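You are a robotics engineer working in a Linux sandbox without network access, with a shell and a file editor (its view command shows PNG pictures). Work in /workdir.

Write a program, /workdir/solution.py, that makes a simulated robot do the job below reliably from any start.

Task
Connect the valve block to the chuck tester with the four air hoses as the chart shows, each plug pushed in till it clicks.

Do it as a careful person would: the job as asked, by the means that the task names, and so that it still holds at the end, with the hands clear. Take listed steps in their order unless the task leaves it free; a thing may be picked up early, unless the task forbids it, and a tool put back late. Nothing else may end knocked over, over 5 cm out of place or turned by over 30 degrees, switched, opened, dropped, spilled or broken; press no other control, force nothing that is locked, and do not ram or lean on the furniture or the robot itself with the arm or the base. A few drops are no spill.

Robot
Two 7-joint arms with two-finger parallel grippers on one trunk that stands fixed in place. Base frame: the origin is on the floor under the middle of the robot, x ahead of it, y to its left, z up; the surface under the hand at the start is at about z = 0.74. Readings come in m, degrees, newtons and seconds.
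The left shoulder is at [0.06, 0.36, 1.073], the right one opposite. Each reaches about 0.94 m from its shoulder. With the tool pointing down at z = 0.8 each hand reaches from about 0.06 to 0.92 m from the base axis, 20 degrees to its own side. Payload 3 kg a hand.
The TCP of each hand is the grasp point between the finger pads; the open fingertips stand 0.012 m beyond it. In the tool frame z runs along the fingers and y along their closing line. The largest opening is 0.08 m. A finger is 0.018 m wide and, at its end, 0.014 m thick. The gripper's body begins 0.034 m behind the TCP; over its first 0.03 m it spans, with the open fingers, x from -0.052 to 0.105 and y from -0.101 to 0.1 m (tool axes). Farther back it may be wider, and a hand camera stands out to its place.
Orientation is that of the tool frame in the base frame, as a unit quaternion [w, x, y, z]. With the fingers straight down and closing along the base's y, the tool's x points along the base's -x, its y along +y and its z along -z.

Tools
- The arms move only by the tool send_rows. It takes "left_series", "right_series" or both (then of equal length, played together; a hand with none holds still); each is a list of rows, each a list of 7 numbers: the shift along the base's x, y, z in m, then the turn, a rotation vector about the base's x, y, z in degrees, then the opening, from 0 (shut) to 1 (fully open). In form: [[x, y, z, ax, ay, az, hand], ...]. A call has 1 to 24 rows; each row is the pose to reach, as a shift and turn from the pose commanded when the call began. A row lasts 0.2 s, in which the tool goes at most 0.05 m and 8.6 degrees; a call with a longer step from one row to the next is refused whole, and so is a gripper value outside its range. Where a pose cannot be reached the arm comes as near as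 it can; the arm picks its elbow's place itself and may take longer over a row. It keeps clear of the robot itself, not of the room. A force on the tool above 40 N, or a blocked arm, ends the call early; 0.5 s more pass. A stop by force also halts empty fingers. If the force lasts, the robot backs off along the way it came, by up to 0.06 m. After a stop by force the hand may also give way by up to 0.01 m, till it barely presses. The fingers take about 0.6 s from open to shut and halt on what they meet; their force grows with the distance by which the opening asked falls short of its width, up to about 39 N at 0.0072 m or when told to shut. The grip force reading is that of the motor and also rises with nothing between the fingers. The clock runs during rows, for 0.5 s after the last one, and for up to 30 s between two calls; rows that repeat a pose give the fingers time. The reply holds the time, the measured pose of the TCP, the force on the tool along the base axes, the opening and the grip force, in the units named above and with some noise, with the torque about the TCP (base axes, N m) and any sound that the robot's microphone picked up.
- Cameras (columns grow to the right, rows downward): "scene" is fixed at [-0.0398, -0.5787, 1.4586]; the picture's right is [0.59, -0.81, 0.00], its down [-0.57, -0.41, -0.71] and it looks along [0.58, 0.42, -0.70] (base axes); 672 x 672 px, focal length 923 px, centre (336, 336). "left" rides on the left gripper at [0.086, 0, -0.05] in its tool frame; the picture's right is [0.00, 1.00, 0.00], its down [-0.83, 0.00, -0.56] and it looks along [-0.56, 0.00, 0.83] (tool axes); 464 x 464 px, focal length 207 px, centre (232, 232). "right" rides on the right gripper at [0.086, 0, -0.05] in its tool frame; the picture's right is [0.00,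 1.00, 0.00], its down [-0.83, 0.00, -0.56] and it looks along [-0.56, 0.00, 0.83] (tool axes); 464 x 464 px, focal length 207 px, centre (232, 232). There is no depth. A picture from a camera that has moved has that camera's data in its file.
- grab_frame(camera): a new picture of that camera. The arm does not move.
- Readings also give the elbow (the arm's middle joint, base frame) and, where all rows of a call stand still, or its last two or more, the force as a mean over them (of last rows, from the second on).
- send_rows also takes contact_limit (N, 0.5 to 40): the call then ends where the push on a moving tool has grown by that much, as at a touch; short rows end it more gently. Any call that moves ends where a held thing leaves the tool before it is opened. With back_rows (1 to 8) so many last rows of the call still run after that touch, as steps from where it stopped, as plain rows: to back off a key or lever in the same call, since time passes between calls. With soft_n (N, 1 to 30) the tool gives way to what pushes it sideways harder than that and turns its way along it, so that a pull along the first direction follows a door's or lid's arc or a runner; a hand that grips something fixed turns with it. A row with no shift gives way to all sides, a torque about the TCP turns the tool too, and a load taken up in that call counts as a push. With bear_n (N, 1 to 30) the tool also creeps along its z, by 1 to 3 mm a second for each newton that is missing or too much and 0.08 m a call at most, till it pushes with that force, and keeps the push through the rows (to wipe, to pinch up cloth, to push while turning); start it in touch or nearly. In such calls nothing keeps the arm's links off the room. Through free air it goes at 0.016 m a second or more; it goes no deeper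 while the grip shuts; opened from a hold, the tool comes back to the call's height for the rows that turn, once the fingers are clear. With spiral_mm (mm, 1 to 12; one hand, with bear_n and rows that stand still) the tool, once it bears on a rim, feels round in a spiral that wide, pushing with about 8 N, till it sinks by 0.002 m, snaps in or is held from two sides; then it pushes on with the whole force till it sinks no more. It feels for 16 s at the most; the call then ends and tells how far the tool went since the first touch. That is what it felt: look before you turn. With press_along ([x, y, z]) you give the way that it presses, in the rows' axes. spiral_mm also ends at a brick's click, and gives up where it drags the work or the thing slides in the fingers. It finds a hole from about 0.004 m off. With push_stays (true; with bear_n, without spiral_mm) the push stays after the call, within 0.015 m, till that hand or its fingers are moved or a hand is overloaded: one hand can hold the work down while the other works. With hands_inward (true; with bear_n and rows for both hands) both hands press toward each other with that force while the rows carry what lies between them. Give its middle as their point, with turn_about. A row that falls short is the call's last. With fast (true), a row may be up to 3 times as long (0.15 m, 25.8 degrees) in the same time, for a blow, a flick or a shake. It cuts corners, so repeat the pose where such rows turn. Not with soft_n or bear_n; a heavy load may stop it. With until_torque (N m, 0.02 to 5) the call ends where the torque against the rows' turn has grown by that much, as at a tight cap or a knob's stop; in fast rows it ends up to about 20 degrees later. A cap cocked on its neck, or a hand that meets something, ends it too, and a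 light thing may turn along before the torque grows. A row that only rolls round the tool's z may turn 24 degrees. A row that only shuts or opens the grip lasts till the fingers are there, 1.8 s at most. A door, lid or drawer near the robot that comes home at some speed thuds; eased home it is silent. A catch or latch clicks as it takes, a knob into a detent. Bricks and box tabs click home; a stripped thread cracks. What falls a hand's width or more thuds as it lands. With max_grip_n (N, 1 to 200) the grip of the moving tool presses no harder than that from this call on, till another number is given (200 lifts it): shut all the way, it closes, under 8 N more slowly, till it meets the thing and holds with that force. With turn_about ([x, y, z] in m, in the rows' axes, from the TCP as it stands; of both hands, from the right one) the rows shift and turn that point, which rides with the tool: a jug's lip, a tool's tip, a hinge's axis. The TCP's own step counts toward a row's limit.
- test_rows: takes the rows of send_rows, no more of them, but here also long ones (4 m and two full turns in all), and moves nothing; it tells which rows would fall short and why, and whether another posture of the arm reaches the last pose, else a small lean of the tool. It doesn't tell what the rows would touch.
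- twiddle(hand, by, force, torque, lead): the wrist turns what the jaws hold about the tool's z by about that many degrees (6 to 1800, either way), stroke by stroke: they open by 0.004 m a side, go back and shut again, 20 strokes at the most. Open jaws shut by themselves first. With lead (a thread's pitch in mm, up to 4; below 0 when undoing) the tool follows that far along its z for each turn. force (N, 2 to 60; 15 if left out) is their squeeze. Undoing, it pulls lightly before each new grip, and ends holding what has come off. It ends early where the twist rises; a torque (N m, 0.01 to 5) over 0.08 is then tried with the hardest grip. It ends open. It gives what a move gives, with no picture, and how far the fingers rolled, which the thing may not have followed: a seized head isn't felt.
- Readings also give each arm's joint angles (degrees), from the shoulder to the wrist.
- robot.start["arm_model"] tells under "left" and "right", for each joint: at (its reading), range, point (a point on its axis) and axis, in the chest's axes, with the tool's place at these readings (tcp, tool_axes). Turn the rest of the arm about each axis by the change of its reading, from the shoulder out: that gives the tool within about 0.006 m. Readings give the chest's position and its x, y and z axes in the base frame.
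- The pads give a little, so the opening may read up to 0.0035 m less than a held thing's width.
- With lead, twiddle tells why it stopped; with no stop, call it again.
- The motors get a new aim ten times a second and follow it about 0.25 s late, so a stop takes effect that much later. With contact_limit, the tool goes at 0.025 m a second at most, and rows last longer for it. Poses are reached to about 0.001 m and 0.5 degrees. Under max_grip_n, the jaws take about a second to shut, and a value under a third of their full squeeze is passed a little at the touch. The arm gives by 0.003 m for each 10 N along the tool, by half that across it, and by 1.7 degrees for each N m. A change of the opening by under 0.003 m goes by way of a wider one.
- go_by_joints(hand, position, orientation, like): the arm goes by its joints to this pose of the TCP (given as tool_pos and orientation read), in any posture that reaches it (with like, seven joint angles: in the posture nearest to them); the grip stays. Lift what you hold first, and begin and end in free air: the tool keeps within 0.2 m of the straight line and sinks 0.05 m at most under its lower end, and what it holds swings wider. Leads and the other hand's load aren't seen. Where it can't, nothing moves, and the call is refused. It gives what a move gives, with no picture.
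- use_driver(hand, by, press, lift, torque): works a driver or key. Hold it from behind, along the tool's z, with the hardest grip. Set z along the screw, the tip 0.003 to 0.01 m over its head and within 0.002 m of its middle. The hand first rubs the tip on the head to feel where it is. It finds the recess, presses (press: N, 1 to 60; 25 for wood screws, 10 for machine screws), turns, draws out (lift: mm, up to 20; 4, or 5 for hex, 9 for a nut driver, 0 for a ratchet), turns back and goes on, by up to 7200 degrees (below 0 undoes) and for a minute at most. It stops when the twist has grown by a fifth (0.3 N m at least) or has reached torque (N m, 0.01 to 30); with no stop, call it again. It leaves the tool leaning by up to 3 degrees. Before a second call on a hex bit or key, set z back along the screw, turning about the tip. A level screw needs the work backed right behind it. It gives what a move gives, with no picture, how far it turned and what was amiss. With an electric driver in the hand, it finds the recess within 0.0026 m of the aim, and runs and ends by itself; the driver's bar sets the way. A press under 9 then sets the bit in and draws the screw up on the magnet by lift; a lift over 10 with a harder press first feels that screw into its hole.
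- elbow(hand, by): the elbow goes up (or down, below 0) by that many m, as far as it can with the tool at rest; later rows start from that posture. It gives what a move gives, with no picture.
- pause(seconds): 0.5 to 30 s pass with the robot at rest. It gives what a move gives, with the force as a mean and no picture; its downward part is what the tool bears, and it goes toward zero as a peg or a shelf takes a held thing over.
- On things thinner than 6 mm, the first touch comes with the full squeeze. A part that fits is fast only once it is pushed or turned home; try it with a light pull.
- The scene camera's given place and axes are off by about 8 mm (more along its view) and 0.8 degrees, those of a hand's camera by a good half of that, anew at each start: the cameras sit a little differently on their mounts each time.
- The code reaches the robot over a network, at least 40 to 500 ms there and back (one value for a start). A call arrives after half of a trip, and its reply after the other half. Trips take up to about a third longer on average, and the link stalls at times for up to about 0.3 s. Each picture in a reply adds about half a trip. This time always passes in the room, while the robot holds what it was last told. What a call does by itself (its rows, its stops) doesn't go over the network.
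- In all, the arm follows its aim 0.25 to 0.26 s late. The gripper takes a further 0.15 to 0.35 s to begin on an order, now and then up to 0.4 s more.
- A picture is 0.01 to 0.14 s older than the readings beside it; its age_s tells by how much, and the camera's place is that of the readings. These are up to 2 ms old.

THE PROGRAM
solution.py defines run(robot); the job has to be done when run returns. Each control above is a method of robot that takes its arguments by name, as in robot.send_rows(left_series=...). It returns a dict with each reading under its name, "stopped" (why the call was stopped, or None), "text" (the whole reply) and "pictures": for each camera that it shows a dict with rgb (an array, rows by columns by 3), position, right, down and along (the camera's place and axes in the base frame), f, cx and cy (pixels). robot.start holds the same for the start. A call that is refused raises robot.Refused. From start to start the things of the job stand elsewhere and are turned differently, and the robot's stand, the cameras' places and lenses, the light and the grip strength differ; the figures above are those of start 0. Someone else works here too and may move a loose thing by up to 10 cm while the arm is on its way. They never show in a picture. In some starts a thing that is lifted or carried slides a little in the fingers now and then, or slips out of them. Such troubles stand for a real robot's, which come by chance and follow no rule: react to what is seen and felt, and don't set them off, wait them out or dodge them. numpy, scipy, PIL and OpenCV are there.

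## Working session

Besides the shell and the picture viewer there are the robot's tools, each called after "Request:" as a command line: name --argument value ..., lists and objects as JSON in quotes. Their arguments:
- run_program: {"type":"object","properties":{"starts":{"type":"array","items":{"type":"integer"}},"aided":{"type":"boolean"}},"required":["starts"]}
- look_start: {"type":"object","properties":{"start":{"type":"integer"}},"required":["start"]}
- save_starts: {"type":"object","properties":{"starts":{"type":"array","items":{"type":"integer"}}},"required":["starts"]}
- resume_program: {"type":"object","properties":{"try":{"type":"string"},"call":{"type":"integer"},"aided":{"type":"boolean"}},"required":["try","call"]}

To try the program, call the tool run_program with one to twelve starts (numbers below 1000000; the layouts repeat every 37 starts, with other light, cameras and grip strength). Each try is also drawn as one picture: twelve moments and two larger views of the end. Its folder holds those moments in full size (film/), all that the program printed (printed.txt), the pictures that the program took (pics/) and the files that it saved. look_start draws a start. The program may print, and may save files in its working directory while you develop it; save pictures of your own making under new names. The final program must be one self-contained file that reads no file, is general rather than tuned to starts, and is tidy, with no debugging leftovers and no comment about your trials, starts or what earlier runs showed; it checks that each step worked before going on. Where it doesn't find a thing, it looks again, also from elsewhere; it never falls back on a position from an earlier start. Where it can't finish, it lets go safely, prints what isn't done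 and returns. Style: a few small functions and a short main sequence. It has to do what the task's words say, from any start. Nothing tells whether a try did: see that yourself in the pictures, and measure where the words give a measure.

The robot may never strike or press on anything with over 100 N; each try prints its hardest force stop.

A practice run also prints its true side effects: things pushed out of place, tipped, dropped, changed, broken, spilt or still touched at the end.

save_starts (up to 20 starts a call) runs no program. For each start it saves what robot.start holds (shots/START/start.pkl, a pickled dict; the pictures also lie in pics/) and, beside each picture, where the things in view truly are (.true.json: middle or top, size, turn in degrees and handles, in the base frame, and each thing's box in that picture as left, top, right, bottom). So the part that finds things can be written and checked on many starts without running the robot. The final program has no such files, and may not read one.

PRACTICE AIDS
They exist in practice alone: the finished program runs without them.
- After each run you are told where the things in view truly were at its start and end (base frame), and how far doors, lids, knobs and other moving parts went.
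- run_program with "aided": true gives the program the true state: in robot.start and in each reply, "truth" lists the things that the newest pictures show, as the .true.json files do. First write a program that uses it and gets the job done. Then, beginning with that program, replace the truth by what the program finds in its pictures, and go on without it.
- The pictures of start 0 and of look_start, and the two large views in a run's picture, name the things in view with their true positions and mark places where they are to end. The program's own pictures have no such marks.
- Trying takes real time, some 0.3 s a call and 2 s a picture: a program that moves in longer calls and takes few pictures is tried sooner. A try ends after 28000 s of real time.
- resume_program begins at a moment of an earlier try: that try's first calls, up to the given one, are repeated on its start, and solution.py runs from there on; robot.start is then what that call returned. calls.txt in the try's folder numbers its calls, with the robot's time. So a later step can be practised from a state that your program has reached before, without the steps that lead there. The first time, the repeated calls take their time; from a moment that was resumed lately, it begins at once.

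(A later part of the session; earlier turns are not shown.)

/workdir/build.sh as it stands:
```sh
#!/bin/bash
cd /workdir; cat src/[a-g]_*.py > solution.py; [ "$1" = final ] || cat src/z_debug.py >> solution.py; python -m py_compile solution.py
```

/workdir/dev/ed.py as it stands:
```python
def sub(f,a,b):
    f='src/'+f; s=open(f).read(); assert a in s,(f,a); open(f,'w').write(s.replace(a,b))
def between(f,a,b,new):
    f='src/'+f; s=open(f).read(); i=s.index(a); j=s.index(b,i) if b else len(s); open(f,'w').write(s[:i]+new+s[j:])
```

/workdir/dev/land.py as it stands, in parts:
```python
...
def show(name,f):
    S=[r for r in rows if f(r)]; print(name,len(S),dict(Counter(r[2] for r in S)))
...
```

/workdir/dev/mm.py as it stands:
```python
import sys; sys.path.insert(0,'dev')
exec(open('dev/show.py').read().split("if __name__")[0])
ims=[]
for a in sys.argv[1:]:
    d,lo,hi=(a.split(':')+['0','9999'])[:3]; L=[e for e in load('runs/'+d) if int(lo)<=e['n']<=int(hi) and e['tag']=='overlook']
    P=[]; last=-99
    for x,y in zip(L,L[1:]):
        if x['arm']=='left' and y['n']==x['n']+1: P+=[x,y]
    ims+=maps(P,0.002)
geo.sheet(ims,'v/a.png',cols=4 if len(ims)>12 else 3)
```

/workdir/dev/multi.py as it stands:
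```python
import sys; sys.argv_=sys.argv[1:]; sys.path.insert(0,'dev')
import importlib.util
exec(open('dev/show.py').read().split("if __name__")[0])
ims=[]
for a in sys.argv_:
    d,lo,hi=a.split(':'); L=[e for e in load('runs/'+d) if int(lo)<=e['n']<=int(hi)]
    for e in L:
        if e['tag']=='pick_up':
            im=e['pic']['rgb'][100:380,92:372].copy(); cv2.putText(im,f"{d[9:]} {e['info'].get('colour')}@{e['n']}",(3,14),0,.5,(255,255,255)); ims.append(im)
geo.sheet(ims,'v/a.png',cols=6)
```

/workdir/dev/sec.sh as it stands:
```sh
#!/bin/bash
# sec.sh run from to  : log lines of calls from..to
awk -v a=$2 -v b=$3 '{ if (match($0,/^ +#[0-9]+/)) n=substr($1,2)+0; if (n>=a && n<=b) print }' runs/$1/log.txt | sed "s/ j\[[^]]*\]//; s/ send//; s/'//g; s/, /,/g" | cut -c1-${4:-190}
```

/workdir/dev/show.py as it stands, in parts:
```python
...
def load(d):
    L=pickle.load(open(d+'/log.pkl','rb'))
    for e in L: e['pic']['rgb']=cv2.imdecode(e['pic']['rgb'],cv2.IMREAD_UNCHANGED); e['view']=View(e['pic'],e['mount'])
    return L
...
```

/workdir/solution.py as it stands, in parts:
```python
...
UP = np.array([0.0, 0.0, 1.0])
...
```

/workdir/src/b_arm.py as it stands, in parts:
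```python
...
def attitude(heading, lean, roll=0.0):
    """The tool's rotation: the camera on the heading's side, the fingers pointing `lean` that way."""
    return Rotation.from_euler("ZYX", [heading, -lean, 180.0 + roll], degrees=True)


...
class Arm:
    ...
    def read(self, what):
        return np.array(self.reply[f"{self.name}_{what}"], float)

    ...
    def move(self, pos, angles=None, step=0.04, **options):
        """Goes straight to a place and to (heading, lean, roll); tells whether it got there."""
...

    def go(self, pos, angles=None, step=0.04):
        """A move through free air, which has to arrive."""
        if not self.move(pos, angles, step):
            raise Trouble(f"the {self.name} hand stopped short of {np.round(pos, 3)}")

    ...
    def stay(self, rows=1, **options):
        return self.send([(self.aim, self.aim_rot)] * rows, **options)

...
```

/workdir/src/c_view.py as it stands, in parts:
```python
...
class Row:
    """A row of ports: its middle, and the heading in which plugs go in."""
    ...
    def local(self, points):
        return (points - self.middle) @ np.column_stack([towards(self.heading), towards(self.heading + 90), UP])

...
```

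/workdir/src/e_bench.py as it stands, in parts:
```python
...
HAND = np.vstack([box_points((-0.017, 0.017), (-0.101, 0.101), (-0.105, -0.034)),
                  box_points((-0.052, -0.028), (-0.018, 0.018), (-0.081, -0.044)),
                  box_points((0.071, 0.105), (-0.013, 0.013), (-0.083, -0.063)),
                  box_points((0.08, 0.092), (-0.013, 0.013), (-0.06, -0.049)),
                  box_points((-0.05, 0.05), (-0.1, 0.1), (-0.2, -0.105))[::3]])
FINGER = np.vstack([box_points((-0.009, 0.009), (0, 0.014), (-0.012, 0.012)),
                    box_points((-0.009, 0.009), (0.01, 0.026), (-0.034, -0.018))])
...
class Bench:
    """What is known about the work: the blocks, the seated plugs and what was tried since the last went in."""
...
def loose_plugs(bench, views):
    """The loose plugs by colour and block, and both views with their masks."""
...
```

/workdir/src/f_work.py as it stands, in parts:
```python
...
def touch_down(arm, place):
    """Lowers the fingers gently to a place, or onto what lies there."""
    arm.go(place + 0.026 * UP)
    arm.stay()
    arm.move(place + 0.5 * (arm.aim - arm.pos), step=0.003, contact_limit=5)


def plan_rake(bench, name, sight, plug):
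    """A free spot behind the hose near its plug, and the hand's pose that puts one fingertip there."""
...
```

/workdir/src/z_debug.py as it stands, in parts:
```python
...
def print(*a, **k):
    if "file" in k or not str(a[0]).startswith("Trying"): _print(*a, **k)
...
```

```bash
cd /workdir && python - <<'E'
import sys; sys.argv=['x']
exec(open('dev/show.py').read().split("if __name__")[0])
L=load('runs/040_start391')
ev=[e for e in L if e['n'] in (79,80)]
b=Bench(); i=ev[0]['info']; b.station=Row(*i['station']); b.blocks={n:Row(*v) for n,v in i['blocks'].items()}
plugs,b.sights=loose_plugs(b,{e['arm']:e['view'] for e in ev})
p=plugs['yellow','left']
spot,place,ang=plan_rake(b,'left',b.sights['left'],p)
print(b.station.local(spot),place,b.station.local(place),ang)
for z in (0.841,0.83,0.794):
    pos=np.r_[place[:2],z]
    fingers=[(FINGER+[0,0.04,0])*[1,s,1] for s in (1,-1)]
    for nm,P in (('hand',HAND),('f+',fingers[0]),('f-',fingers[1])):
        q=b.station.local(pos+attitude(*ang).apply(P)); k=np.argmax(q[:,0])
        print(z,nm,'max inward',np.round(q[k]*1000),'lowest',np.round(q[np.argmin(q[:,2])]*1000))
E
grep -n "^rake" -A5 runs/040_start391/log.txt | sed -n 30,60p | cut -c1-200
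```

```text
[-0.00271857  0.19267472 -0.03695269] [0.55649944 0.14108595 0.76807296] [-0.01459637  0.15038203 -0.01687973] (np.float64(179.79522410514588), -30, 15)
0.841 hand max inward [ 12. 179. 115.] lowest [-116.  176.   48.]
0.841 f+ max inward [  6. 199.  38.] lowest [-10. 199.  29.]
0.841 f- max inward [ -6. 109.  59.] lowest [-22. 109.  50.]
0.83 hand max inward [ 12. 179. 104.] lowest [-116.  176.   37.]
0.83 f+ max inward [  6. 199.  27.] lowest [-10. 199.  18.]
0.83 f- max inward [ -6. 109.  48.] lowest [-22. 109.  39.]
0.794 hand max inward [ 12. 179.  68.] lowest [-116.  176.    1.]
0.794 f+ max inward [  6. 199.  -9.] lowest [-10. 199. -18.]
0.794 f- max inward [ -6. 109.  12.] lowest [-22. 109.   3.]
116-   #91 t211.1 send l n7 pos[543.2, 104.7, 868.8] e[-0.9, -0.1, 0.7] F[-0.9, -0.2, 1.1] M[-0.02, 0.0, 0.02] w0.0798 j[29, 19, -2, 146, -4, -18, 27]   
117-   #92 t212.5 send l n2 pos[544.2, 104.1, 793.5] e[0.1, -0.7, -0.6] F[0.1, 0.3, -0.4] M[0.03, -0.04, 0.02] w0.0798 j[29, 33, -2, 141, -3, -28, 27]   
118-   #93 t213.7 send l n1 pos[544.1, 104.4, 793.4] e[0.0, -0.4, -0.7] F[0.0, 0.2, -0.4] M[-0.01, -0.01, -0.03] w0.0798 j[29, 33, -2, 141, -3, -28, 27]   
119-   #94 t216.4 send l n9 pos[545.5, 104.7, 768.3] e[1.4, -0.4, -0.1] F[-1.0, 0.1, -0.2] M[-0.01, -0.04, 0.0] w0.0798 j[29, 38, -2, 139, -3, -30, 27] {'contact_limit': 5}  
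120-   #95 t218.7 send l n21 pos[515.6, 104.4, 768.8] e[114.1, -1.2, 0.4] F[0.0, 0.4, -0.1] M[0.0, -0.01, -0.03] w0.0798 j[32, 36, -2, 144, 0, -33, 26] {'contact_limit': 10}  
--
133:rake @100 left yellow [-43.3, 237.6] h79 s0.88
134-   #101 t237.7 send l n5 pos[533.2, 158.7, 869.5] e[-0.5, 0.6, -0.9] F[0.1, 0.5, 0.2] M[0.0, -0.04, 0.01] w0.0798 j[10, 13, 16, 144, 40, 6, -16]   
135-   #102 t239.0 send l n2 pos[534.9, 158.6, 795.9] e[1.2, 0.5, -0.5] F[0.3, -0.6, 1.4] M[0.0, -0.05, 0.03] w0.0798 j[1, 28, 27, 139, 48, -5, -27]   
136-   #103 t240.2 send l n1 pos[534.7, 159.0, 795.7] e[1.0, 0.9, -0.7] F[-0.5, -0.4, 0.8] M[-0.02, 0.0, 0.0] w0.0798 j[1, 28, 27, 139, 48, -5, -27]   
137-   #104 t243.0 send l n9 pos[532.5, 157.9, 770.9] e[-0.7, 0.3, 0.1] F[0.4, 0.3, 0.9] M[0.02, -0.03, -0.01] w0.0798 j[-2, 33, 30, 138, 47, -10, -29] {'contact_limit': 5}  
138-   #105 t248.6 send l n17 pos[416.5, 157.9, 772.1] e[-0.4, -0.1, 1.3] F[1.2, 1.0, 0.2] M[0.02, -0.01, 0.0] w0.0798 j[-19, 37, 52, 156, 43, -29, -24] {'contact_limit': 10}  
```

```bash
cd /workdir && cat runs/040_start377/printed.txt; dev/sec.sh 040_start377 384 400 175; echo ...; dev/sec.sh 040_start377 412 431 175; python dev/multi.py 040_start377:370:470
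```

```text
All eight plugs have clicked in and are seen home.
~yL J ~yR J ~rL J yR [0] yR+50 rR+15 [1] rR+15 J bR [2] bR !check_hold@218 bR J yL+10 [0] yL<5,2>-5 !carry@288 gR+20 [1] gL !pick_up@330 bL gR !examine@372 gR+40 (22:7,0) (22:7,-1) (30:3,5) !push_in@398 gL<0,7> (22:10,6) (30:0,5) !push_in@429 ^gR yL (22:16,1) gR !check_hold@498 gR (22:13,0) gL+5 rL
   #384 t808.6 r n2 pos[460.7,-190.6,829.9] e[0.2,0.7,-1.3] F[-0.6,1.0,-0.7] M[-0.01,-0.04,0.01] w0.0247   
   #385 t810.0 r n2 pos[461.4,-190.7,781.0] e[0.9,0.6,-1.2] F[-0.4,-0.6,-0.8] M[0.03,-0.02,0.0] w0.0247   
   #386 t811.0 r n1 pos[461.5,-190.7,781.2] e[1.0,0.6,-1.0] F[0.6,0.0,-0.8] M[0.05,-0.06,0.04] w0.0247   
   #387 t813.6 r n9 pos[459.8,-192.4,755.8] e[-0.2,-0.8,-0.8] F[-0.3,0.8,1.0] M[-0.01,0.02,0.02] w0.0247 {contact_limit: 5}  
   #388 t816.3 r n9 pos[455.5,-151.9,756.6] e[1.0,0.1,-0.0] F[1.0,-2.1,0.5] M[0.0,0.0,-0.06] w0.0247 {contact_limit: 10}  
   #389 t818.2 r n3 pos[455.6,-152.4,756.6] e[1.1,-0.4,-0.0] F[1.4,-2.2,0.8] M[-0.03,-0.02,-0.03] w0.0171   
   held [1.9,0.0,9.9]
   #390 t819.9 r n4 pos[454.3,-152.3,800.5] e[-0.2,-0.3,-1.1] F[0.6,0.9,-1.6] M[-0.03,0.03,0.0] w0.0171   
carry @390 right 
   #391 t823.1 r n12 pos[510.9,-150.1,798.5] e[0.7,-0.5,-1.6] F[0.2,0.0,-1.4] M[0.03,0.03,0.0] w0.0171   
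   #392 t824.9 r n4 pos[570.1,-150.1,795.7] e[0.0,-0.4,-2.0] F[-1.5,1.7,1.8] M[0.0,0.02,-0.02] w0.0171   
   #393 t826.0 r n1 pos[570.3,-150.5,796.0] e[0.2,-0.8,-1.7] F[-1.7,0.1,0.8] M[0.0,0.0,-0.02] w0.0171   
push_in @393 right 
   #394 t827.0 r n1 pos[579.6,-150.2,793.0] e[-1.4,-0.9,-1.5] F[-4.8,-0.5,1.8] M[-0.03,-0.02,-0.04] w0.017   
   #395 t830.4 r n1 pos[587.5,-150.3,794.7] e[6.5,-1.0,0.2] F[-3.8,-0.3,0.2] M[-0.05,-0.02,-0.03] w0.017 {bear_n: 22,spiral_mm: 6,press_along: [0.9999966802915259,-0.002576704
   #396 t832.1 r n4 pos[586.4,-150.4,787.9] e[0.1,0.1,0.7] F[-4.3,-0.5,1.8] M[-0.04,0.01,-0.14] w0.017   
   #397 t842.0 r n1 pos[593.5,-150.3,786.7] e[7.2,0.2,-0.5] F[-0.7,0.2,0.5] M[-0.04,0.11,-0.1] w0.0172 {bear_n: 22,spiral_mm: 6,press_along: [0.9999966802915259,-0.00257670447
   #398 t850.7 r n1 pos[597.0,-149.4,791.4] e[3.5,0.9,4.7] F[-4.9,0.4,0.4] M[0.02,0.04,-0.08] w0.0169 {bear_n: 30,spiral_mm: 6,press_along: [0.9999966802915259,-0.002576704470
!! push_in: the plug did not click in
!! connect: the plug did not click in
lay_aside @398 right 
   #399 t853.4 r n9 pos[557.7,-149.4,791.2] e[0.7,-0.1,-0.2] F[0.9,0.5,0.7] M[0.01,-0.02,-0.02] w0.0169   
   #400 t854.9 r n3 pos[557.6,-149.4,800.7] e[0.6,-0.1,-0.8] F[-0.7,-0.2,-0.5] M[-0.05,-0.01,-0.01] w0.0169 {contact_limit: 6}  
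...
   #412 t890.2 l n13 pos[502.8,199.8,855.6] e[-0.8,-0.9,-0.6] F[0.8,-0.1,0.3] M[-0.02,-0.01,-0.01] w0.08   
   #413 t891.2 l n1 pos[502.8,199.9,855.6] e[-0.8,-0.8,-0.6] F[0.2,0.4,0.1] M[0.04,0.03,0.05] w0.08   
   #415 t893.2 l n3 pos[418.9,192.2,855.9] e[-0.1,-1.1,-0.3] F[0.3,0.4,-1.3] M[0.0,0.01,0.03] w0.08   
   #416 t894.4 l n1 pos[418.9,192.0,855.9] e[-0.1,-1.3,-0.3] F[-0.2,-0.4,-0.3] M[0.03,-0.02,0.01] w0.08   
   rests gL<0,7> [([0.417,0.204,0.751],99),([0.472,-0.282,0.748],88)]
pick_up @417 left green [-202.6,257.5] h95 s0.93
   landing 0.0 0
   #418 t897.0 l n1 pos[417.3,190.6,830.9] e[-1.9,-1.6,-0.7] F[0.8,-0.4,-0.2] M[0.02,-0.01,0.0] w0.0234   
   #419 t898.2 l n2 pos[417.9,190.9,782.6] e[-1.3,-1.3,0.0] F[0.1,-0.3,0.8] M[0.01,-0.06,0.01] w0.0234   
   #420 t899.3 l n1 pos[418.0,191.3,782.7] e[-1.2,-0.9,0.1] F[-0.1,-1.5,0.1] M[0.01,0.06,-0.02] w0.0234   
   #421 t902.0 l n9 pos[419.4,192.0,755.7] e[-0.4,-0.6,-0.8] F[-0.5,0.9,0.0] M[-0.02,0.01,0.02] w0.0234 {contact_limit: 5}  
   #422 t903.8 l n3 pos[419.2,192.1,755.6] e[-0.6,-0.5,-0.9] F[0.7,0.2,0.2] M[0.0,0.02,0.02] w0.0173   
   held [2.1,-0.0,9.5]
   #423 t905.5 l n4 pos[419.3,192.3,801.3] e[-0.5,-0.3,-0.2] F[-0.6,0.9,-0.1] M[-0.01,0.03,-0.02] w0.0173   
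carry @423 left 
   #424 t909.1 l n14 pos[510.3,-9.5,799.4] e[-0.4,-0.0,-0.3] F[-0.3,0.7,0.1] M[0.03,-0.06,-0.02] w0.015   
   #425 t911.0 l n4 pos[569.7,-8.9,796.4] e[-0.8,0.7,-0.5] F[-0.6,-0.7,0.4] M[-0.03,0.03,-0.01] w0.015   
   #426 t912.1 l n1 pos[569.5,-9.0,796.3] e[-1.0,0.6,-0.6] F[-0.5,0.1,-0.5] M[-0.01,0.0,0.04] w0.015   
push_in @426 left 
   #427 t913.1 l n1 pos[580.2,-9.4,793.1] e[-1.8,0.5,-0.2] F[-0.6,0.1,-0.6] M[0.01,-0.02,0.0] w0.015   
   #428 t922.1 l n1 pos[592.1,-9.8,799.0] e[10.1,0.1,5.7] F[-2.4,0.9,1.6] M[-0.03,-0.02,0.05] w0.0149 {bear_n: 22,spiral_mm: 6,press_along: [0.9999966802915259,-0.002576704470
   #429 t939.5 l n1 pos[592.2,-5.7,804.1] e[0.1,4.1,5.1] F[-8.0,-0.7,-3.7] M[0.02,0.09,-0.02] w0.0149 {bear_n: 30,spiral_mm: 6,press_along: [0.9999966802915259,-0.002576704470
!! push_in: the plug slid off the rim of its port
!! connect: the plug slid off the rim of its port
lay_aside @429 left 
   #430 t942.2 l n9 pos[554.8,-4.1,805.5] e[2.6,1.5,1.4] F[0.9,0.7,-0.8] M[-0.03,0.02,-0.01] w0.0149   
   #431 t943.2 l n1 pos[555.3,-3.9,802.8] e[3.1,1.7,1.7] F[0.7,0.2,0.6] M[-0.01,-0.01,-0.02] w0.0149 {contact_limit: 6}  
```

```bash
cd /workdir && python - <<'E'
exec(open('dev/ed.py').read())
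sub('b_arm.py','''    def go(self, pos, angles=None, step=0.04):
        """A move through free air, which has to arrive."""
        if not self.move(pos, angles, step):''','''    def go(self, pos, angles=None, step=0.04, **options):
        """A move through free air, which has to arrive."""
        if not self.move(pos, angles, step, **options):''')
sub('f_work.py','''    arm.go(place + 0.026 * UP)
    arm.stay()''','''    arm.go(place + 0.026 * UP, step=0.005, contact_limit=12)
    arm.stay()''')
E
./build.sh; awk 'length>120' solution.py | head -3 | cut -c1-80
```

```text
                _say(f"   #{_N[0]} t{r.get('clock')} {name[:4]} {h[0]} n{len(kw.
            if kw.get("bear_n") and "snap" not in str(r.get("heard")): _S.append
    _LOG.append(dict(tag=_TAG[-1], n=_N[0], arm=self.name, pic={k: (cv2.imencode
```

Request:
run_program --starts '[8101,8104,8107,8110,8113,8116,8119,8122,8125,8128,8131,8134]'

```text
start 8101: the program ran to its end; ended at 688 s after 326 calls; force stops 0; side effects: none; picture: runs/041_start8101/film.png
truly, at the start (base frame, m): red air hose middle [0.589, -0.077, 0.744]; red hose plug middle [0.59, 0.169, 0.748], turned -167.0 degrees; red hose plug middle [0.587, -0.322, 0.748], turned -164.0 degrees; blue air hose middle [0.42, -0.218, 0.744]; blue hose plug middle [0.401, 0.027, 0.748], turned 159.0 degrees; blue hose plug middle [0.444, -0.462, 0.748], turned 151.0 degrees; yellow air hose middle [0.526, -0.11, 0.744]; yellow hose plug middle [0.513, 0.135, 0.748], turned -158.0 degrees; yellow hose plug middle [0.538, -0.355, 0.748], turned -159.0 degrees; green air hose middle [0.437, -0.141, 0.744]; green hose plug middle [0.419, 0.104, 0.748], turned 164.0 degrees; green hose plug middle [0.449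, -0.386, 0.748], turned 155.0 degrees; brass height sleeve middle [0.54, -0.61, 0.794], turned -90.0 degrees
truly, at the end (base frame, m): red air hose middle [0.505, -0.092, 0.766]; red hose plug middle [0.61, 0.06, 0.785], turned 29.0 degrees; red hose plug middle [0.611, -0.24, 0.785], turned 10.0 degrees; blue air hose middle [0.502, -0.13, 0.771]; blue hose plug middle [0.61, 0.02, 0.785], turned -84.0 degrees; blue hose plug middle [0.609, -0.28, 0.785], turned -90.0 degrees; yellow air hose middle [0.485, -0.097, 0.761]; yellow hose plug middle [0.61, -0.02, 0.785], turned 86.0 degrees; yellow hose plug middle [0.611, -0.16, 0.785], turned -96.0 degrees; green air hose middle [0.484, -0.134, 0.766]; green hose plug middle [0.61, -0.06, 0.785], turned -86.0 degrees; green hose plug middle [0.611, -0.2, 0.785], turned 32.0 degrees; brass height sleeve middle [0.54, -0.61, 0.794], turned -90.0 degrees; round anvil middle [0.42, -0.61, 0.757], turned -90.0 degrees; anvil holder middle [0.42, -0.61, 0.747], turned -90.0 degrees; hose chart middle [0.873, -0.206, 0.873], turned -91.0 degrees
All eight plugs have clicked in and are seen home.
~rR J ~rL J ~rR J ~yR rL+20 (22:29,1) (30:0,1) !push_in@112 rL yL yR J rR-35 J gL bL bR+35 J gR J

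start 8104: the program ran to its end; ended at 570 s after 283 calls; force stops 0; side effects: none; picture: runs/041_start8104/film.png
truly, at the start (base frame, m): red air hose middle [0.542, 0.042, 0.744]; red hose plug middle [0.52, 0.286, 0.748], turned -162.0 degrees; red hose plug middle [0.564, -0.203, 0.748], turned -158.0 degrees; blue air hose middle [0.326, -0.037, 0.744]; blue hose plug middle [0.297, 0.207, 0.748], turned -160.0 degrees; blue hose plug middle [0.355, -0.28, 0.748], turned -163.0 degrees; yellow air hose middle [0.485, 0.017, 0.744]; yellow hose plug middle [0.451, 0.26, 0.748], turned -153.0 degrees; yellow hose plug middle [0.518, -0.226, 0.748], turned -154.0 degrees; green air hose middle [0.378, 0.094, 0.744]; green hose plug middle [0.354, 0.339, 0.748], turned -162.0 degrees; green hose plug middle [0.401, -0.15, 0.748], turned -162.0 degrees; hose chart middle [0.812, 0.025, 0.873], turned -86.0 degrees; brass height sleeve middle [0.49, -0.46, 0.794], turned -90.0 degrees
truly, at the end (base frame, m): red air hose middle [0.455, 0.058, 0.764]; red hose plug middle [0.56, 0.21, 0.785], turned -81.0 degrees; red hose plug middle [0.56, -0.09, 0.785], turned -71.0 degrees; blue air hose middle [0.453, 0.019, 0.774]; blue hose plug middle [0.56, 0.17, 0.785], turned 80.0 degrees; blue hose plug middle [0.56, -0.13, 0.785], turned -36.0 degrees; yellow air hose middle [0.435, 0.053, 0.763]; yellow hose plug middle [0.56, 0.13, 0.785], turned -66.0 degrees; yellow hose plug middle [0.56, -0.01, 0.785], turned -90.0 degrees; green air hose middle [0.434, 0.016, 0.766]; green hose plug middle [0.56, 0.09, 0.785], turned 15.0 degrees; green hose plug middle [0.56, -0.05, 0.785], turned 3.0 degrees; brass height sleeve middle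 [0.49, -0.46, 0.794], turned -90.0 degrees; round anvil middle [0.37, -0.46, 0.757], turned -90.0 degrees; anvil holder middle [0.37, -0.46, 0.747], turned -90.0 degrees
All eight plugs have clicked in and are seen home.
~rL J ~rR J ~rR J rL yL+10 J gL bL J yR+5 rR gR J bR

start 8107: the program ran to its end; ended at 577 s after 266 calls; force stops 0; side effects: none; picture: runs/041_start8107/film.png
truly, at the start (base frame, m): red air hose middle [0.573, -0.091, 0.745]; red hose plug middle [0.545, 0.153, 0.754], turned 20.0 degrees; red hose plug middle [0.598, -0.335, 0.748], turned -177.0 degrees; blue air hose middle [0.4, -0.124, 0.744]; blue hose plug middle [0.396, 0.122, 0.748], turned -165.0 degrees; blue hose plug middle [0.404, -0.369, 0.748], turned -158.0 degrees; yellow air hose middle [0.544, 0.051, 0.744]; yellow hose plug middle [0.535, 0.296, 0.748], turned -159.0 degrees; yellow hose plug middle [0.552, -0.194, 0.748], turned -155.0 degrees; green air hose middle [0.414, 0.028, 0.744]; green hose plug middle [0.392, 0.273, 0.748], turned -169.0 degrees; green hose plug middle [0.434, -0.216, 0.748], turned -160.0 degrees; brass height sleeve middle [0.54, -0.51, 0.794], turned -90.0 degrees; hose chart middle [0.851, -0.025, 0.873], turned -91.0 degrees; anvil holder middle [0.42, -0.51, 0.747], turned -90.0 degrees
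truly, at the end (base frame, m): red air hose middle [0.504, 0.008, 0.767]; red hose plug middle [0.61, 0.16, 0.785], turned -89.0 degrees; red hose plug middle [0.611, -0.14, 0.785], turned -119.0 degrees; blue air hose middle [0.503, -0.032, 0.774]; blue hose plug middle [0.61, 0.12, 0.785], turned 137.0 degrees; blue hose plug middle [0.61, -0.18, 0.785], turned -74.0 degrees; yellow air hose middle [0.485, 0.005, 0.763]; yellow hose plug middle [0.61, 0.08, 0.785], turned 78.0 degrees; yellow hose plug middle [0.61, -0.06, 0.785], turned 12.0 degrees; green air hose middle [0.484, -0.034, 0.766]; green hose plug middle [0.61, 0.04, 0.785], turned -90.0 degrees; green hose plug middle [0.61, -0.1, 0.785], turned 61.0 degrees; brass height sleeve middle [0.54, -0.51, 0.794], turned -90.0 degrees; round anvil middle [0.42, -0.51, 0.757], turned -90.0 degrees; anvil holder middle [0.42, -0.51, 0.747], turned -90.0 degrees
All eight plugs have clicked in and are seen home.
~rL J ~yR J rR yL rL yR gR bR J gL J bL

start 8110: the program ran to its end; ended at 979 s after 417 calls; force stops 0; side effects: none; picture: runs/041_start8110/film.png
truly, at the start (base frame, m): red air hose middle [0.533, -0.082, 0.747]; red hose plug middle [0.612, 0.149, 0.748], turned -179.0 degrees; red hose plug middle [0.471, -0.317, 0.748], turned 11.0 degrees; blue air hose middle [0.337, -0.06, 0.744]; blue hose plug middle [0.347, 0.185, 0.748], turned -169.0 degrees; blue hose plug middle [0.326, -0.306, 0.748], turned -173.0 degrees; yellow air hose middle [0.574, -0.089, 0.744]; yellow hose plug middle [0.52, 0.15, 0.748], turned -157.0 degrees; yellow hose plug middle [0.602, -0.332, 0.748], turned -156.0 degrees; green air hose middle [0.498, 0.003, 0.747]; green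 hose plug middle [0.454, 0.242, 0.748], turned 16.0 degrees; green hose plug middle [0.467, -0.235, 0.748], turned 161.0 degrees; brass height sleeve middle [0.54, -0.56, 0.794], turned -90.0 degrees; round anvil middle [0.42, -0.56, 0.757], turned -90.0 degrees; anvil holder middle [0.42, -0.56, 0.747], turned -90.0 degrees
truly, at the end (base frame, m): red air hose middle [0.502, -0.042, 0.772]; red hose plug middle [0.61, 0.11, 0.785], turned -74.0 degrees; red hose plug middle [0.61, -0.19, 0.785], turned 90.0 degrees; blue air hose middle [0.504, -0.082, 0.772]; blue hose plug middle [0.61, 0.07, 0.785], turned 151.0 degrees; blue hose plug middle [0.61, -0.23, 0.785], turned 117.0 degrees; yellow air hose middle [0.491, -0.054, 0.762]; yellow hose plug middle [0.61, 0.03, 0.785], turned -90.0 degrees; yellow hose plug middle [0.61, -0.11, 0.785], turned 96.0 degrees; green air hose middle [0.488, -0.069, 0.771]; green hose plug middle [0.61, -0.009, 0.785], turned -91.0 degrees; green hose plug middle [0.61, -0.15, 0.785], turned -90.0 degrees; brass height sleeve middle [0.54, -0.56, 0.794], turned -90.0 degrees; round anvil middle [0.42, -0.56, 0.757], turned -90.0 degrees; anvil holder middle [0.42, -0.56, 0.747], turned -90.0 degrees; hose chart middle [0.848, -0.102, 0.873], turned -88.0 degrees
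All eight plugs have clicked in and are seen home.
~yL J ~yR J ~rL J yR bR J gL yL+5 !carry@173 ^yL rL yL<3,4> (22:13,-3) (30:1,1) (30:-3,9) (30:7,-2) !push_in@246 yL<3,4> bL rR+45 !pick_up@321 rR+50 !pick_up@340 ^rR gR+30 rR J

start 8113: the program ran to its end; ended at 547 s after 279 calls; force stops 0; side effects: none; picture: runs/041_start8113/film.png
truly, at the start (base frame, m): red air hose middle [0.651, 0.018, 0.744]; red hose plug middle [0.658, 0.263, 0.748], turned -168.0 degrees; red hose plug middle [0.643, -0.227, 0.748], turned -165.0 degrees; blue air hose middle [0.451, -0.091, 0.744]; blue hose plug middle [0.414, 0.152, 0.748], turned -157.0 degrees; blue hose plug middle [0.487, -0.334, 0.748], turned -161.0 degrees; yellow air hose middle [0.546, -0.064, 0.745]; yellow hose plug middle [0.559, 0.181, 0.748], turned 151.0 degrees; yellow hose plug middle [0.51, -0.307, 0.749], turned -105.0 degrees; green air hose middle [0.487, -0.098, 0.744]; green hose plug middle [0.488, 0.142, 0.748], turned 158.0 degrees; green hose plug middle [0.582, -0.311, 0.748], turned -161.0 degrees; brass height sleeve middle [0.59, -0.51, 0.794], turned -90.0 degrees; hose chart middle [0.887, -0.099, 0.873], turned -92.0 degrees; round anvil middle [0.47, -0.51, 0.757], turned -90.0 degrees
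truly, at the end (base frame, m): red air hose middle [0.556, 0.008, 0.761]; red hose plug middle [0.66, 0.16, 0.785], turned 67.0 degrees; red hose plug middle [0.661, -0.14, 0.785], turned 131.0 degrees; blue air hose middle [0.553, -0.034, 0.772]; blue hose plug middle [0.66, 0.12, 0.785], turned -125.0 degrees; blue hose plug middle [0.661, -0.18, 0.785], turned 150.0 degrees; yellow air hose middle [0.534, 0.009, 0.765]; yellow hose plug middle [0.66, 0.08, 0.785], turned -2.0 degrees; yellow hose plug middle [0.66, -0.06, 0.785], turned -75.0 degrees; green air hose middle [0.534, -0.035, 0.764]; green hose plug middle [0.66, 0.04, 0.785], turned 81.0 degrees; green hose plug middle [0.66, -0.1, 0.785], turned 109.0 degrees; brass height sleeve middle [0.59, -0.51, 0.794], turned -90.0 degrees; round anvil middle [0.47, -0.51, 0.757], turned -90.0 degrees; anvil holder middle [0.47, -0.51, 0.747], turned -90.0 degrees; hose chart middle [0.887, -0.099, 0.873], turned -92.0 degrees
All eight plugs have clicked in and are seen home.
~yL J ~rR J ~rL J rL yL+15 rR-10 J gR gL bR yR bL (22:17,1)

start 8116: the program ran to its end; ended at 671 s after 320 calls; force stops 0; side effects: none; picture: runs/041_start8116/film.png
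truly, at the start (base frame, m): red air hose middle [0.491, -0.21, 0.744]; red hose plug middle [0.564, 0.024, 0.748], turned 160.0 degrees; red hose plug middle [0.409, -0.441, 0.748], turned 154.0 degrees; blue air hose middle [0.28, -0.081, 0.744]; blue hose plug middle [0.274, 0.164, 0.748], turned -165.0 degrees; blue hose plug middle [0.287, -0.327, 0.748], turned -169.0 degrees; yellow air hose middle [0.48, -0.063, 0.745]; yellow hose plug middle [0.475, 0.181, 0.748], turned -22.0 degrees; yellow hose plug middle [0.542, -0.297, 0.748], turned -68.0 degrees; green air hose middle [0.36, -0.119, 0.744]; green hose plug middle [0.353, 0.126, 0.748], turned -166.0 degrees; green hose plug middle [0.368, -0.365, 0.748], turned -165.0 degrees; hose chart middle [0.776, -0.136, 0.873], turned -103.0 degrees; brass height sleeve middle [0.49, -0.61, 0.794], turned -90.0 degrees
truly, at the end (base frame, m): red air hose middle [0.456, -0.092, 0.764]; red hose plug middle [0.56, 0.06, 0.785], turned -57.0 degrees; red hose plug middle [0.561, -0.24, 0.785], turned -94.0 degrees; blue air hose middle [0.453, -0.131, 0.774]; blue hose plug middle [0.56, 0.02, 0.785], turned 22.0 degrees; blue hose plug middle [0.561, -0.28, 0.785], turned -16.0 degrees; yellow air hose middle [0.435, -0.097, 0.763]; yellow hose plug middle [0.56, -0.02, 0.785], turned 46.0 degrees; yellow hose plug middle [0.56, -0.16, 0.785], turned 150.0 degrees; green air hose middle [0.434, -0.134, 0.766]; green hose plug middle [0.56, -0.06, 0.785], turned 101.0 degrees; green hose plug middle [0.561, -0.2, 0.785], turned 45.0 degrees; brass height sleeve middle [0.49, -0.61, 0.794], turned -90.0 degrees; round anvil middle [0.37, -0.61, 0.757], turned -90.0 degrees; anvil holder middle [0.37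, -0.61, 0.747], turned -90.0 degrees; hose chart middle [0.776, -0.136, 0.873], turned -103.0 degrees
All eight plugs have clicked in and are seen home.
~yR J ~rL J ~yR yL yR+40 (22:19,0) J rL !check_hold@145 rL gL bL J rR-5 J gR !check_hold@264 gR J bR

start 8119: the program ran to its end; ended at 550 s after 269 calls; force stops 0; side effects: none; picture: runs/041_start8119/film.png
truly, at the start (base frame, m): red air hose middle [0.46, 0.008, 0.745]; red hose plug middle [0.42, 0.25, 0.748], turned -170.0 degrees; red hose plug middle [0.501, -0.235, 0.749], turned -82.0 degrees; blue air hose middle [0.32, -0.097, 0.744]; blue hose plug middle [0.314, 0.147, 0.748], turned 154.0 degrees; blue hose plug middle [0.355, -0.34, 0.748], turned -179.0 degrees; yellow air hose middle [0.503, -0.117, 0.744]; yellow hose plug middle [0.538, 0.125, 0.748], turned 170.0 degrees; yellow hose plug middle [0.508, -0.36, 0.748], turned -177.0 degrees; green air hose middle [0.35, -0.107, 0.745]; green hose plug middle [0.392, 0.134, 0.748], turned 177.0 degrees; green hose plug middle [0.291, -0.345, 0.748], turned -44.0 degrees; hose chart middle [0.788, -0.179, 0.873], turned -101.0 degrees; brass height sleeve middle [0.49, -0.56, 0.794], turned -90.0 degrees
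truly, at the end (base frame, m): red air hose middle [0.456, -0.042, 0.763]; red hose plug middle [0.56, 0.11, 0.785], turned -131.0 degrees; red hose plug middle [0.56, -0.19, 0.785], turned 152.0 degrees; blue air hose middle [0.454, -0.08, 0.77]; blue hose plug middle [0.56, 0.07, 0.785], turned 176.0 degrees; blue hose plug middle [0.56, -0.23, 0.785], turned -43.0 degrees; yellow air hose middle [0.435, -0.047, 0.762]; yellow hose plug middle [0.56, 0.03, 0.785], turned 83.0 degrees; yellow hose plug middle [0.56, -0.11, 0.785], turned 113.0 degrees; green air hose middle [0.434, -0.084, 0.77]; green hose plug middle [0.56, -0.01, 0.785], turned 73.0 degrees; green hose plug middle [0.56, -0.15, 0.785], turned 5.0 degrees; brass height sleeve middle [0.49, -0.56, 0.794], turned -90.0 degrees; round anvil middle [0.37, -0.56, 0.757], turned -90.0 degrees; anvil holder middle [0.37, -0.56, 0.747], turned -90.0 degrees; hose chart middle [0.788, -0.179, 0.873], turned -101.0 degrees
All eight plugs have clicked in and are seen home.
~rR J ~yL J yR yL+25 rR J rL J gL bL bR J gR

start 8122: the program ran to its end; ended at 652 s after 309 calls; force stops 0; side effects: none; picture: runs/041_start8122/film.png
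truly, at the start (base frame, m): red air hose middle [0.544, -0.155, 0.746]; red hose plug middle [0.485, 0.082, 0.748], turned 173.0 degrees; red hose plug middle [0.556, -0.398, 0.748], turned 154.0 degrees; blue air hose middle [0.374, -0.073, 0.745]; blue hose plug middle [0.441, 0.164, 0.748], turned 44.0 degrees; blue hose plug middle [0.301, -0.307, 0.748], turned 144.0 degrees; yellow air hose middle [0.527, -0.169, 0.744]; yellow hose plug middle [0.56, 0.071, 0.748], turned 178.0 degrees; yellow hose plug middle [0.476, -0.408, 0.748], turned 166.0 degrees; green air hose middle [0.368, -0.159, 0.744]; green hose plug middle [0.377, 0.086, 0.748], turned -166.0 degrees; green hose plug middle [0.353, -0.404, 0.748], turned -168.0 degrees; hose chart middle [0.794, -0.23, 0.873], turned -93.0 degrees; brass height sleeve middle [0.49, -0.61, 0.794], turned -90.0 degrees
truly, at the end (base frame, m): red air hose middle [0.454, -0.094, 0.766]; red hose plug middle [0.56, 0.06, 0.785], turned -91.0 degrees; red hose plug middle [0.56, -0.24, 0.785], turned -170.0 degrees; blue air hose middle [0.453, -0.131, 0.771]; blue hose plug middle [0.56, 0.02, 0.785], turned -140.0 degrees; blue hose plug middle [0.56, -0.28, 0.785], turned -146.0 degrees; yellow air hose middle [0.435, -0.097, 0.762]; yellow hose plug middle [0.56, -0.02, 0.785], turned -33.0 degrees; yellow hose plug middle [0.56, -0.16, 0.785], turned 102.0 degrees; green air hose middle [0.435, -0.137, 0.766]; green hose plug middle [0.56, -0.06, 0.785], turned 108.0 degrees; green hose plug middle [0.56, -0.2, 0.785], turned -96.0 degrees; brass height sleeve middle [0.49, -0.61, 0.794], turned -90.0 degrees; round anvil middle [0.37, -0.61, 0.757], turned -90.0 degrees; anvil holder middle [0.37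, -0.61, 0.747], turned -90.0 degrees; hose chart middle [0.794, -0.23, 0.873], turned -93.0 degrees
All eight plugs have clicked in and are seen home.
~rL ~yL J ~rR yL rR+55 J yR J gR bR bL+25 (22:27,1) (30:0,0) !push_in@223 bL rL J gL

start 8125: the program ran to its end; ended at 657 s after 289 calls; force stops 0; side effects: none; picture: runs/041_start8125/film.png
truly, at the start (base frame, m): red air hose middle [0.447, -0.233, 0.744]; red hose plug middle [0.448, 0.012, 0.748], turned -167.0 degrees; red hose plug middle [0.445, -0.479, 0.748], turned -164.0 degrees; blue air hose middle [0.314, -0.201, 0.744]; blue hose plug middle [0.326, 0.045, 0.748], turned -170.0 degrees; blue hose plug middle [0.302, -0.446, 0.748], turned -173.0 degrees; yellow air hose middle [0.554, -0.193, 0.744]; yellow hose plug middle [0.524, 0.051, 0.748], turned -154.0 degrees; yellow hose plug middle [0.583, -0.437, 0.748], turned -155.0 degrees; green air hose middle [0.39, -0.237, 0.744]; green hose plug middle [0.39, 0.008, 0.748], turned -168.0 degrees; green hose plug middle [0.39, -0.483, 0.748], turned -167.0 degrees; brass height sleeve middle [0.49, -0.66, 0.794], turned -90.0 degrees; hose chart middle [0.769, -0.234, 0.873], turned -88.0 degrees; round anvil middle [0.37, -0.66, 0.757], turned -90.0 degrees; anvil holder middle [0.37, -0.66, 0.747], turned -90.0 degrees
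truly, at the end (base frame, m): red air hose middle [0.456, -0.143, 0.762]; red hose plug middle [0.56, 0.01, 0.785], turned -89.0 degrees; red hose plug middle [0.561, -0.29, 0.785], turned 120.0 degrees; blue air hose middle [0.454, -0.182, 0.769]; blue hose plug middle [0.56, -0.03, 0.785], turned -84.0 degrees; blue hose plug middle [0.561, -0.33, 0.785], turned 91.0 degrees; yellow air hose middle [0.435, -0.144, 0.761]; yellow hose plug middle [0.561, -0.07, 0.785], turned -83.0 degrees; yellow hose plug middle [0.56, -0.21, 0.785], turned 99.0 degrees; green air hose middle [0.434, -0.185, 0.769]; green hose plug middle [0.56, -0.11, 0.785], turned -58.0 degrees; green hose plug middle [0.561, -0.25, 0.785], turned 92.0 degrees; brass height sleeve middle [0.49, -0.66, 0.794], turned -90.0 degrees; round anvil middle [0.37, -0.66, 0.757], turned -90.0 degrees; anvil holder middle [0.37, -0.66, 0.747], turned -90.0 degrees; hose chart middle [0.769, -0.234, 0.873], turned -88.0 degrees
All eight plugs have clicked in and are seen home.
J ~rL J ~yL J ~yR J yR-10 J rR+55 J yL rL+20 gR (22:18,1) J gL bR J bL

start 8128: the program ran to its end; ended at 563 s after 269 calls; force stops 0; side effects: none; picture: runs/041_start8128/film.png
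truly, at the start (base frame, m): red air hose middle [0.496, -0.187, 0.746]; red hose plug middle [0.542, 0.054, 0.748], turned 151.0 degrees; red hose plug middle [0.458, -0.429, 0.748], turned 146.0 degrees; blue air hose middle [0.309, -0.097, 0.744]; blue hose plug middle [0.297, 0.148, 0.748], turned -164.0 degrees; blue hose plug middle [0.32, -0.342, 0.748], turned -168.0 degrees; yellow air hose middle [0.498, -0.117, 0.744]; yellow hose plug middle [0.494, 0.129, 0.748], turned -178.0 degrees; yellow hose plug middle [0.516, -0.361, 0.748], turned -163.0 degrees; green air hose middle [0.425, -0.043, 0.744]; green hose plug middle [0.46, 0.2, 0.748], turned -176.0 degrees; green hose plug middle [0.389, -0.286, 0.748], turned -175.0 degrees; hose chart middle [0.769, -0.092, 0.873], turned -86.0 degrees; brass height sleeve middle [0.49, -0.56, 0.794], turned -90.0 degrees
truly, at the end (base frame, m): red air hose middle [0.456, -0.043, 0.762]; red hose plug middle [0.56, 0.11, 0.785], turned -91.0 degrees; red hose plug middle [0.561, -0.19, 0.785], turned 67.0 degrees; blue air hose middle [0.454, -0.082, 0.77]; blue hose plug middle [0.56, 0.07, 0.785], turned 141.0 degrees; blue hose plug middle [0.561, -0.23, 0.785], turned 95.0 degrees; yellow air hose middle [0.435, -0.046, 0.762]; yellow hose plug middle [0.56, 0.03, 0.785], turned -90.0 degrees; yellow hose plug middle [0.561, -0.11, 0.785], turned 97.0 degrees; green air hose middle [0.434, -0.084, 0.769]; green hose plug middle [0.56, -0.01, 0.785], turned 150.0 degrees; green hose plug middle [0.561, -0.15, 0.785], turned -99.0 degrees; brass height sleeve middle [0.49, -0.56, 0.794], turned -90.0 degrees; round anvil middle [0.37, -0.56, 0.757], turned -90.0 degrees; anvil holder middle [0.37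, -0.56, 0.747], turned -90.0 degrees; hose chart middle [0.769, -0.092, 0.873], turned -86.0 degrees
All eight plugs have clicked in and are seen home.
~yL J ~rL J rR J rL yR yL<2,4> gR J gL J bR bL

start 8131: the program ran to its end; ended at 512 s after 267 calls; force stops 0; side effects: none; picture: runs/041_start8131/film.png
truly, at the start (base frame, m): red air hose middle [0.426, -0.238, 0.746]; red hose plug middle [0.453, 0.005, 0.748], turned 57.0 degrees; red hose plug middle [0.393, -0.481, 0.748], turned 158.0 degrees; blue air hose middle [0.301, -0.206, 0.744]; blue hose plug middle [0.281, 0.039, 0.748], turned -162.0 degrees; blue hose plug middle [0.321, -0.451, 0.748], turned -166.0 degrees; yellow air hose middle [0.497, -0.135, 0.744]; yellow hose plug middle [0.44, 0.104, 0.748], turned -166.0 degrees; yellow hose plug middle [0.553, -0.374, 0.748], turned -165.0 degrees; green air hose middle [0.441, -0.283, 0.744]; green hose plug middle [0.388, -0.044, 0.748], turned -163.0 degrees; green hose plug middle [0.49, -0.524, 0.748], turned -137.0 degrees; hose chart middle [0.747, -0.26, 0.873], turned -91.0 degrees; brass height sleeve middle [0.49, -0.66, 0.794], turned -90.0 degrees; round anvil middle [0.37, -0.66, 0.757], turned -90.0 degrees; anvil holder middle [0.37, -0.66, 0.747], turned -90.0 degrees
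truly, at the end (base frame, m): red air hose middle [0.454, -0.143, 0.766]; red hose plug middle [0.56, 0.01, 0.785], turned -89.0 degrees; red hose plug middle [0.561, -0.29, 0.785], turned 136.0 degrees; blue air hose middle [0.454, -0.181, 0.768]; blue hose plug middle [0.56, -0.03, 0.785], turned -84.0 degrees; blue hose plug middle [0.561, -0.33, 0.785], turned -96.0 degrees; yellow air hose middle [0.434, -0.144, 0.763]; yellow hose plug middle [0.56, -0.07, 0.785], turned 80.0 degrees; yellow hose plug middle [0.561, -0.21, 0.785], turned 58.0 degrees; green air hose middle [0.434, -0.184, 0.768]; green hose plug middle [0.56, -0.11, 0.785], turned 96.0 degrees; green hose plug middle [0.561, -0.25, 0.785], turned 76.0 degrees; brass height sleeve middle [0.49, -0.66, 0.794], turned -90.0 degrees; round anvil middle [0.37, -0.66, 0.757], turned -90.0 degrees; anvil holder middle [0.37, -0.66, 0.747], turned -90.0 degrees; hose chart middle [0.747, -0.26, 0.873], turned -91.0 degrees
All eight plugs have clicked in and are seen home.
J ~rL J ~yR yL rR J rL bL bR gL yR-45 J gR

start 8134: the program ran to its end; ended at 557 s after 279 calls; force stops 0; side effects: none; picture: runs/041_start8134/film.png
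truly, at the start (base frame, m): red air hose middle [0.525, 0.017, 0.744]; red hose plug middle [0.529, 0.263, 0.748], turned -168.0 degrees; red hose plug middle [0.52, -0.228, 0.748], turned -165.0 degrees; blue air hose middle [0.307, 0.035, 0.744]; blue hose plug middle [0.28, 0.279, 0.748], turned -161.0 degrees; blue hose plug middle [0.333, -0.209, 0.748], turned -164.0 degrees; yellow air hose middle [0.488, 0.092, 0.744]; yellow hose plug middle [0.501, 0.337, 0.748], turned -164.0 degrees; yellow hose plug middle [0.474, -0.153, 0.748], turned -165.0 degrees; green air hose middle [0.401, -0.025, 0.744]; green hose plug middle [0.372, 0.218, 0.748], turned -161.0 degrees; green hose plug middle [0.429, -0.269, 0.748], turned -160.0 degrees; hose chart middle [0.801, -0.044, 0.873], turned -86.0 degrees; brass height sleeve middle [0.49, -0.46, 0.794], turned -90.0 degrees
truly, at the end (base frame, m): red air hose middle [0.455, 0.058, 0.763]; red hose plug middle [0.56, 0.21, 0.785], turned -88.0 degrees; red hose plug middle [0.56, -0.09, 0.785], turned 108.0 degrees; blue air hose middle [0.454, 0.018, 0.768]; blue hose plug middle [0.56, 0.17, 0.785], turned -86.0 degrees; blue hose plug middle [0.56, -0.13, 0.785], turned -44.0 degrees; yellow air hose middle [0.434, 0.054, 0.764]; yellow hose plug middle [0.56, 0.13, 0.785], turned 6.0 degrees; yellow hose plug middle [0.56, -0.01, 0.785], turned 58.0 degrees; green air hose middle [0.435, 0.015, 0.763]; green hose plug middle [0.56, 0.09, 0.785], turned -3.0 degrees; green hose plug middle [0.56, -0.05, 0.785], turned -60.0 degrees; brass height sleeve middle [0.49, -0.46, 0.794], turned -90.0 degrees; round anvil middle [0.37, -0.46, 0.757], turned -90.0 degrees; anvil holder middle [0.37, -0.46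, 0.747], turned -90.0 degrees; hose chart middle [0.801, -0.044, 0.873], turned -86.0 degrees
All eight plugs have clicked in and are seen home.
~yR J ~rL ~rR J yL rR+20 (22:16,2) rL gL J bL bR J gR+10 yR
```

```bash
cd /workdir; cp -r src src_bak_041; python dev/mm.py 041_start8110; dev/sec.sh 041_start8110 163 176 150; echo ...; dev/sec.sh 041_start8110 232 247 150
```

```text
   #163 t359.6 l n1 pos[515.2,172.5,855.8] e[-0.9,-1.0,-0.4] F[0.0,-0.4,-1.1] M[-0.02,-0.02,0.04] w0.0795   
pick_up @164 left yellow [-101.6,238.2] h91 s0.94
   landing 0.02 5
   #165 t362.2 l n1 pos[515.9,175.5,832.5] e[-1.1,-1.6,1.3] F[0.3,-0.2,0.1] M[0.01,0.02,0.01] w0.0242   
   #166 t364.9 l n10 pos[516.7,177.3,781.3] e[-0.3,0.2,-0.9] F[0.3,-0.4,-0.3] M[0.02,0.0,-0.01] w0.0242 {contact_limit: 12}  
   #167 t366.1 l n1 pos[516.8,177.4,781.5] e[-0.2,0.3,-0.7] F[-0.5,-0.4,-0.8] M[0.01,0.0,0.0] w0.0242   
   #168 t368.6 l n9 pos[516.8,176.5,756.0] e[-0.4,-0.4,-0.5] F[-0.4,-0.5,-0.6] M[0.02,-0.01,0.01] w0.0242 {contact_limit: 5}  
   #169 t369.8 l n2 pos[517.7,171.7,757.1] e[0.5,-0.2,0.6] F[0.0,0.2,0.2] M[0.03,-0.02,-0.01] w0.0242 {contact_limit: 10}  
   #170 t371.9 l n3 pos[517.8,171.7,757.0] e[0.6,-0.2,0.5] F[-0.4,-0.2,0.5] M[0.0,-0.04,0.01] w0.0167   
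   held [2.9,-0.0,10.6]
   #171 t373.6 l n4 pos[517.5,170.7,801.5] e[0.3,-1.2,0.0] F[-0.5,-0.5,-1.3] M[0.03,0.03,0.0] w0.0167   
carry @171 left 
   #172 t377.1 l n13 pos[510.6,28.8,798.7] e[1.6,-1.3,-0.7] F[0.7,-0.1,-0.2] M[0.01,0.01,-0.01] w0.0   
   #173 t378.1 l n4 pos[511.0,29.2,798.9] e[-56.6,-1.1,1.5] F[0.6,0.7,0.4] M[-0.01,0.02,-0.01] w0.0   stopped in row 1 (left hand): the held thing lef
!! carry: the left hand stopped short of [0.568 0.03  0.797]
!! connect: the left hand stopped short of [0.568 0.03  0.797]
   #174 t379.8 l n3 pos[510.9,29.3,798.8] e[-0.1,0.1,-0.1] F[-0.4,-0.4,0.3] M[0.0,0.0,-0.02] w0.0242   
   #175 t383.2 l n13 pos[488.8,28.7,859.2] e[-0.1,-0.1,-0.8] F[-0.3,-0.5,-0.9] M[-0.03,0.0,-0.01] w0.0242 {contact_limit: 5}  
   #176 t388.4 l n22 pos[489.5,28.7,969.6] e[0.6,-0.1,-0.4] F[-0.1,0.2,0.8] M[-0.06,0.0,-0.01] w0.0242 {contact_limit: 5}  
...
   #232 t525.6 l n10 pos[444.3,171.1,783.7] e[-0.2,-0.4,-1.3] F[0.3,-0.7,-0.9] M[0.02,0.0,0.02] w0.0244 {contact_limit: 12}  
   #233 t526.6 l n1 pos[444.3,171.1,784.0] e[-0.2,-0.4,-1.0] F[-0.1,0.0,0.0] M[0.01,-0.02,0.0] w0.0244   
   #234 t529.2 l n9 pos[444.5,171.5,759.9] e[-0.1,-0.2,0.4] F[0.2,0.9,0.1] M[-0.03,0.0,0.01] w0.0244 {contact_limit: 5}  
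   #235 t531.0 l n3 pos[444.5,171.5,759.9] e[-0.1,-0.2,0.4] F[0.1,-0.3,0.4] M[0.01,-0.01,0.0] w0.0153   
   held [1.8,0.0,11.0]
   #236 t532.6 l n4 pos[445.5,171.2,804.8] e[0.9,-0.5,0.3] F[-0.7,0.0,0.2] M[0.02,-0.01,0.0] w0.0153   
carry @236 left 
   #237 t535.2 l n8 pos[509.6,28.5,799.2] e[0.6,-1.6,-0.2] F[-0.9,0.2,0.2] M[0.01,0.0,-0.09] w0.0152   
   #238 t536.8 l n4 pos[567.8,31.5,798.1] e[-0.7,1.2,-0.1] F[-0.3,0.1,0.2] M[-0.03,0.0,-0.02] w0.0152   
   #239 t537.8 l n1 pos[567.6,31.5,798.0] e[-0.9,1.2,-0.2] F[-0.2,0.4,0.0] M[0.0,0.04,0.0] w0.0152   
push_in @239 left 
   #240 t538.9 l n1 pos[579.3,30.8,794.0] e[-0.7,1.2,-0.3] F[-0.2,-0.9,1.0] M[0.09,0.03,0.0] w0.0152   
   #241 t552.5 l n1 pos[592.6,29.9,791.5] e[12.6,0.3,-2.8] F[-0.4,0.3,0.1] M[-0.03,0.13,-0.03] w0.0147 {bear_n: 22,spiral_mm: 6,press_along: [0.999997
   #242 t560.1 l n1 pos[593.7,30.9,792.5] e[1.1,1.0,1.0] F[-0.4,1.5,0.5] M[-0.03,0.07,0.04] w0.0147 {bear_n: 30,spiral_mm: 6,press_along: [0.999997331
   #243 t562.1 l n6 pos[591.3,29.8,786.0] e[-0.2,-0.1,3.4] F[-2.4,2.9,7.8] M[-0.02,0.37,0.03] w0.0148   
   #244 t579.3 l n1 pos[588.8,31.8,791.3] e[-2.7,1.9,8.7] F[-6.8,-4.4,-9.2] M[-0.02,0.38,-0.18] w0.015 {bear_n: 30,spiral_mm: 6,press_along: [0.999997
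   #245 t581.3 l n6 pos[594.2,30.7,803.8] e[2.7,0.3,1.8] F[-3.2,-5.5,-7.2] M[-0.14,0.22,-0.15] w0.015   
   #246 t596.2 l n1 pos[598.5,27.7,799.8] e[7.0,-2.7,-2.2] F[-0.4,0.6,0.0] M[0.05,-0.2,-0.13] w0.015 {bear_n: 30,spiral_mm: 6,press_along: [0.99999733
!! push_in: the plug did not click in
!! connect: the plug did not click in
lay_aside @246 left 
   #247 t598.8 l n9 pos[558.7,27.4,799.1] e[0.2,-0.2,-0.7] F[0.2,0.4,0.4] M[0.03,-0.01,-0.02] w0.015   
```

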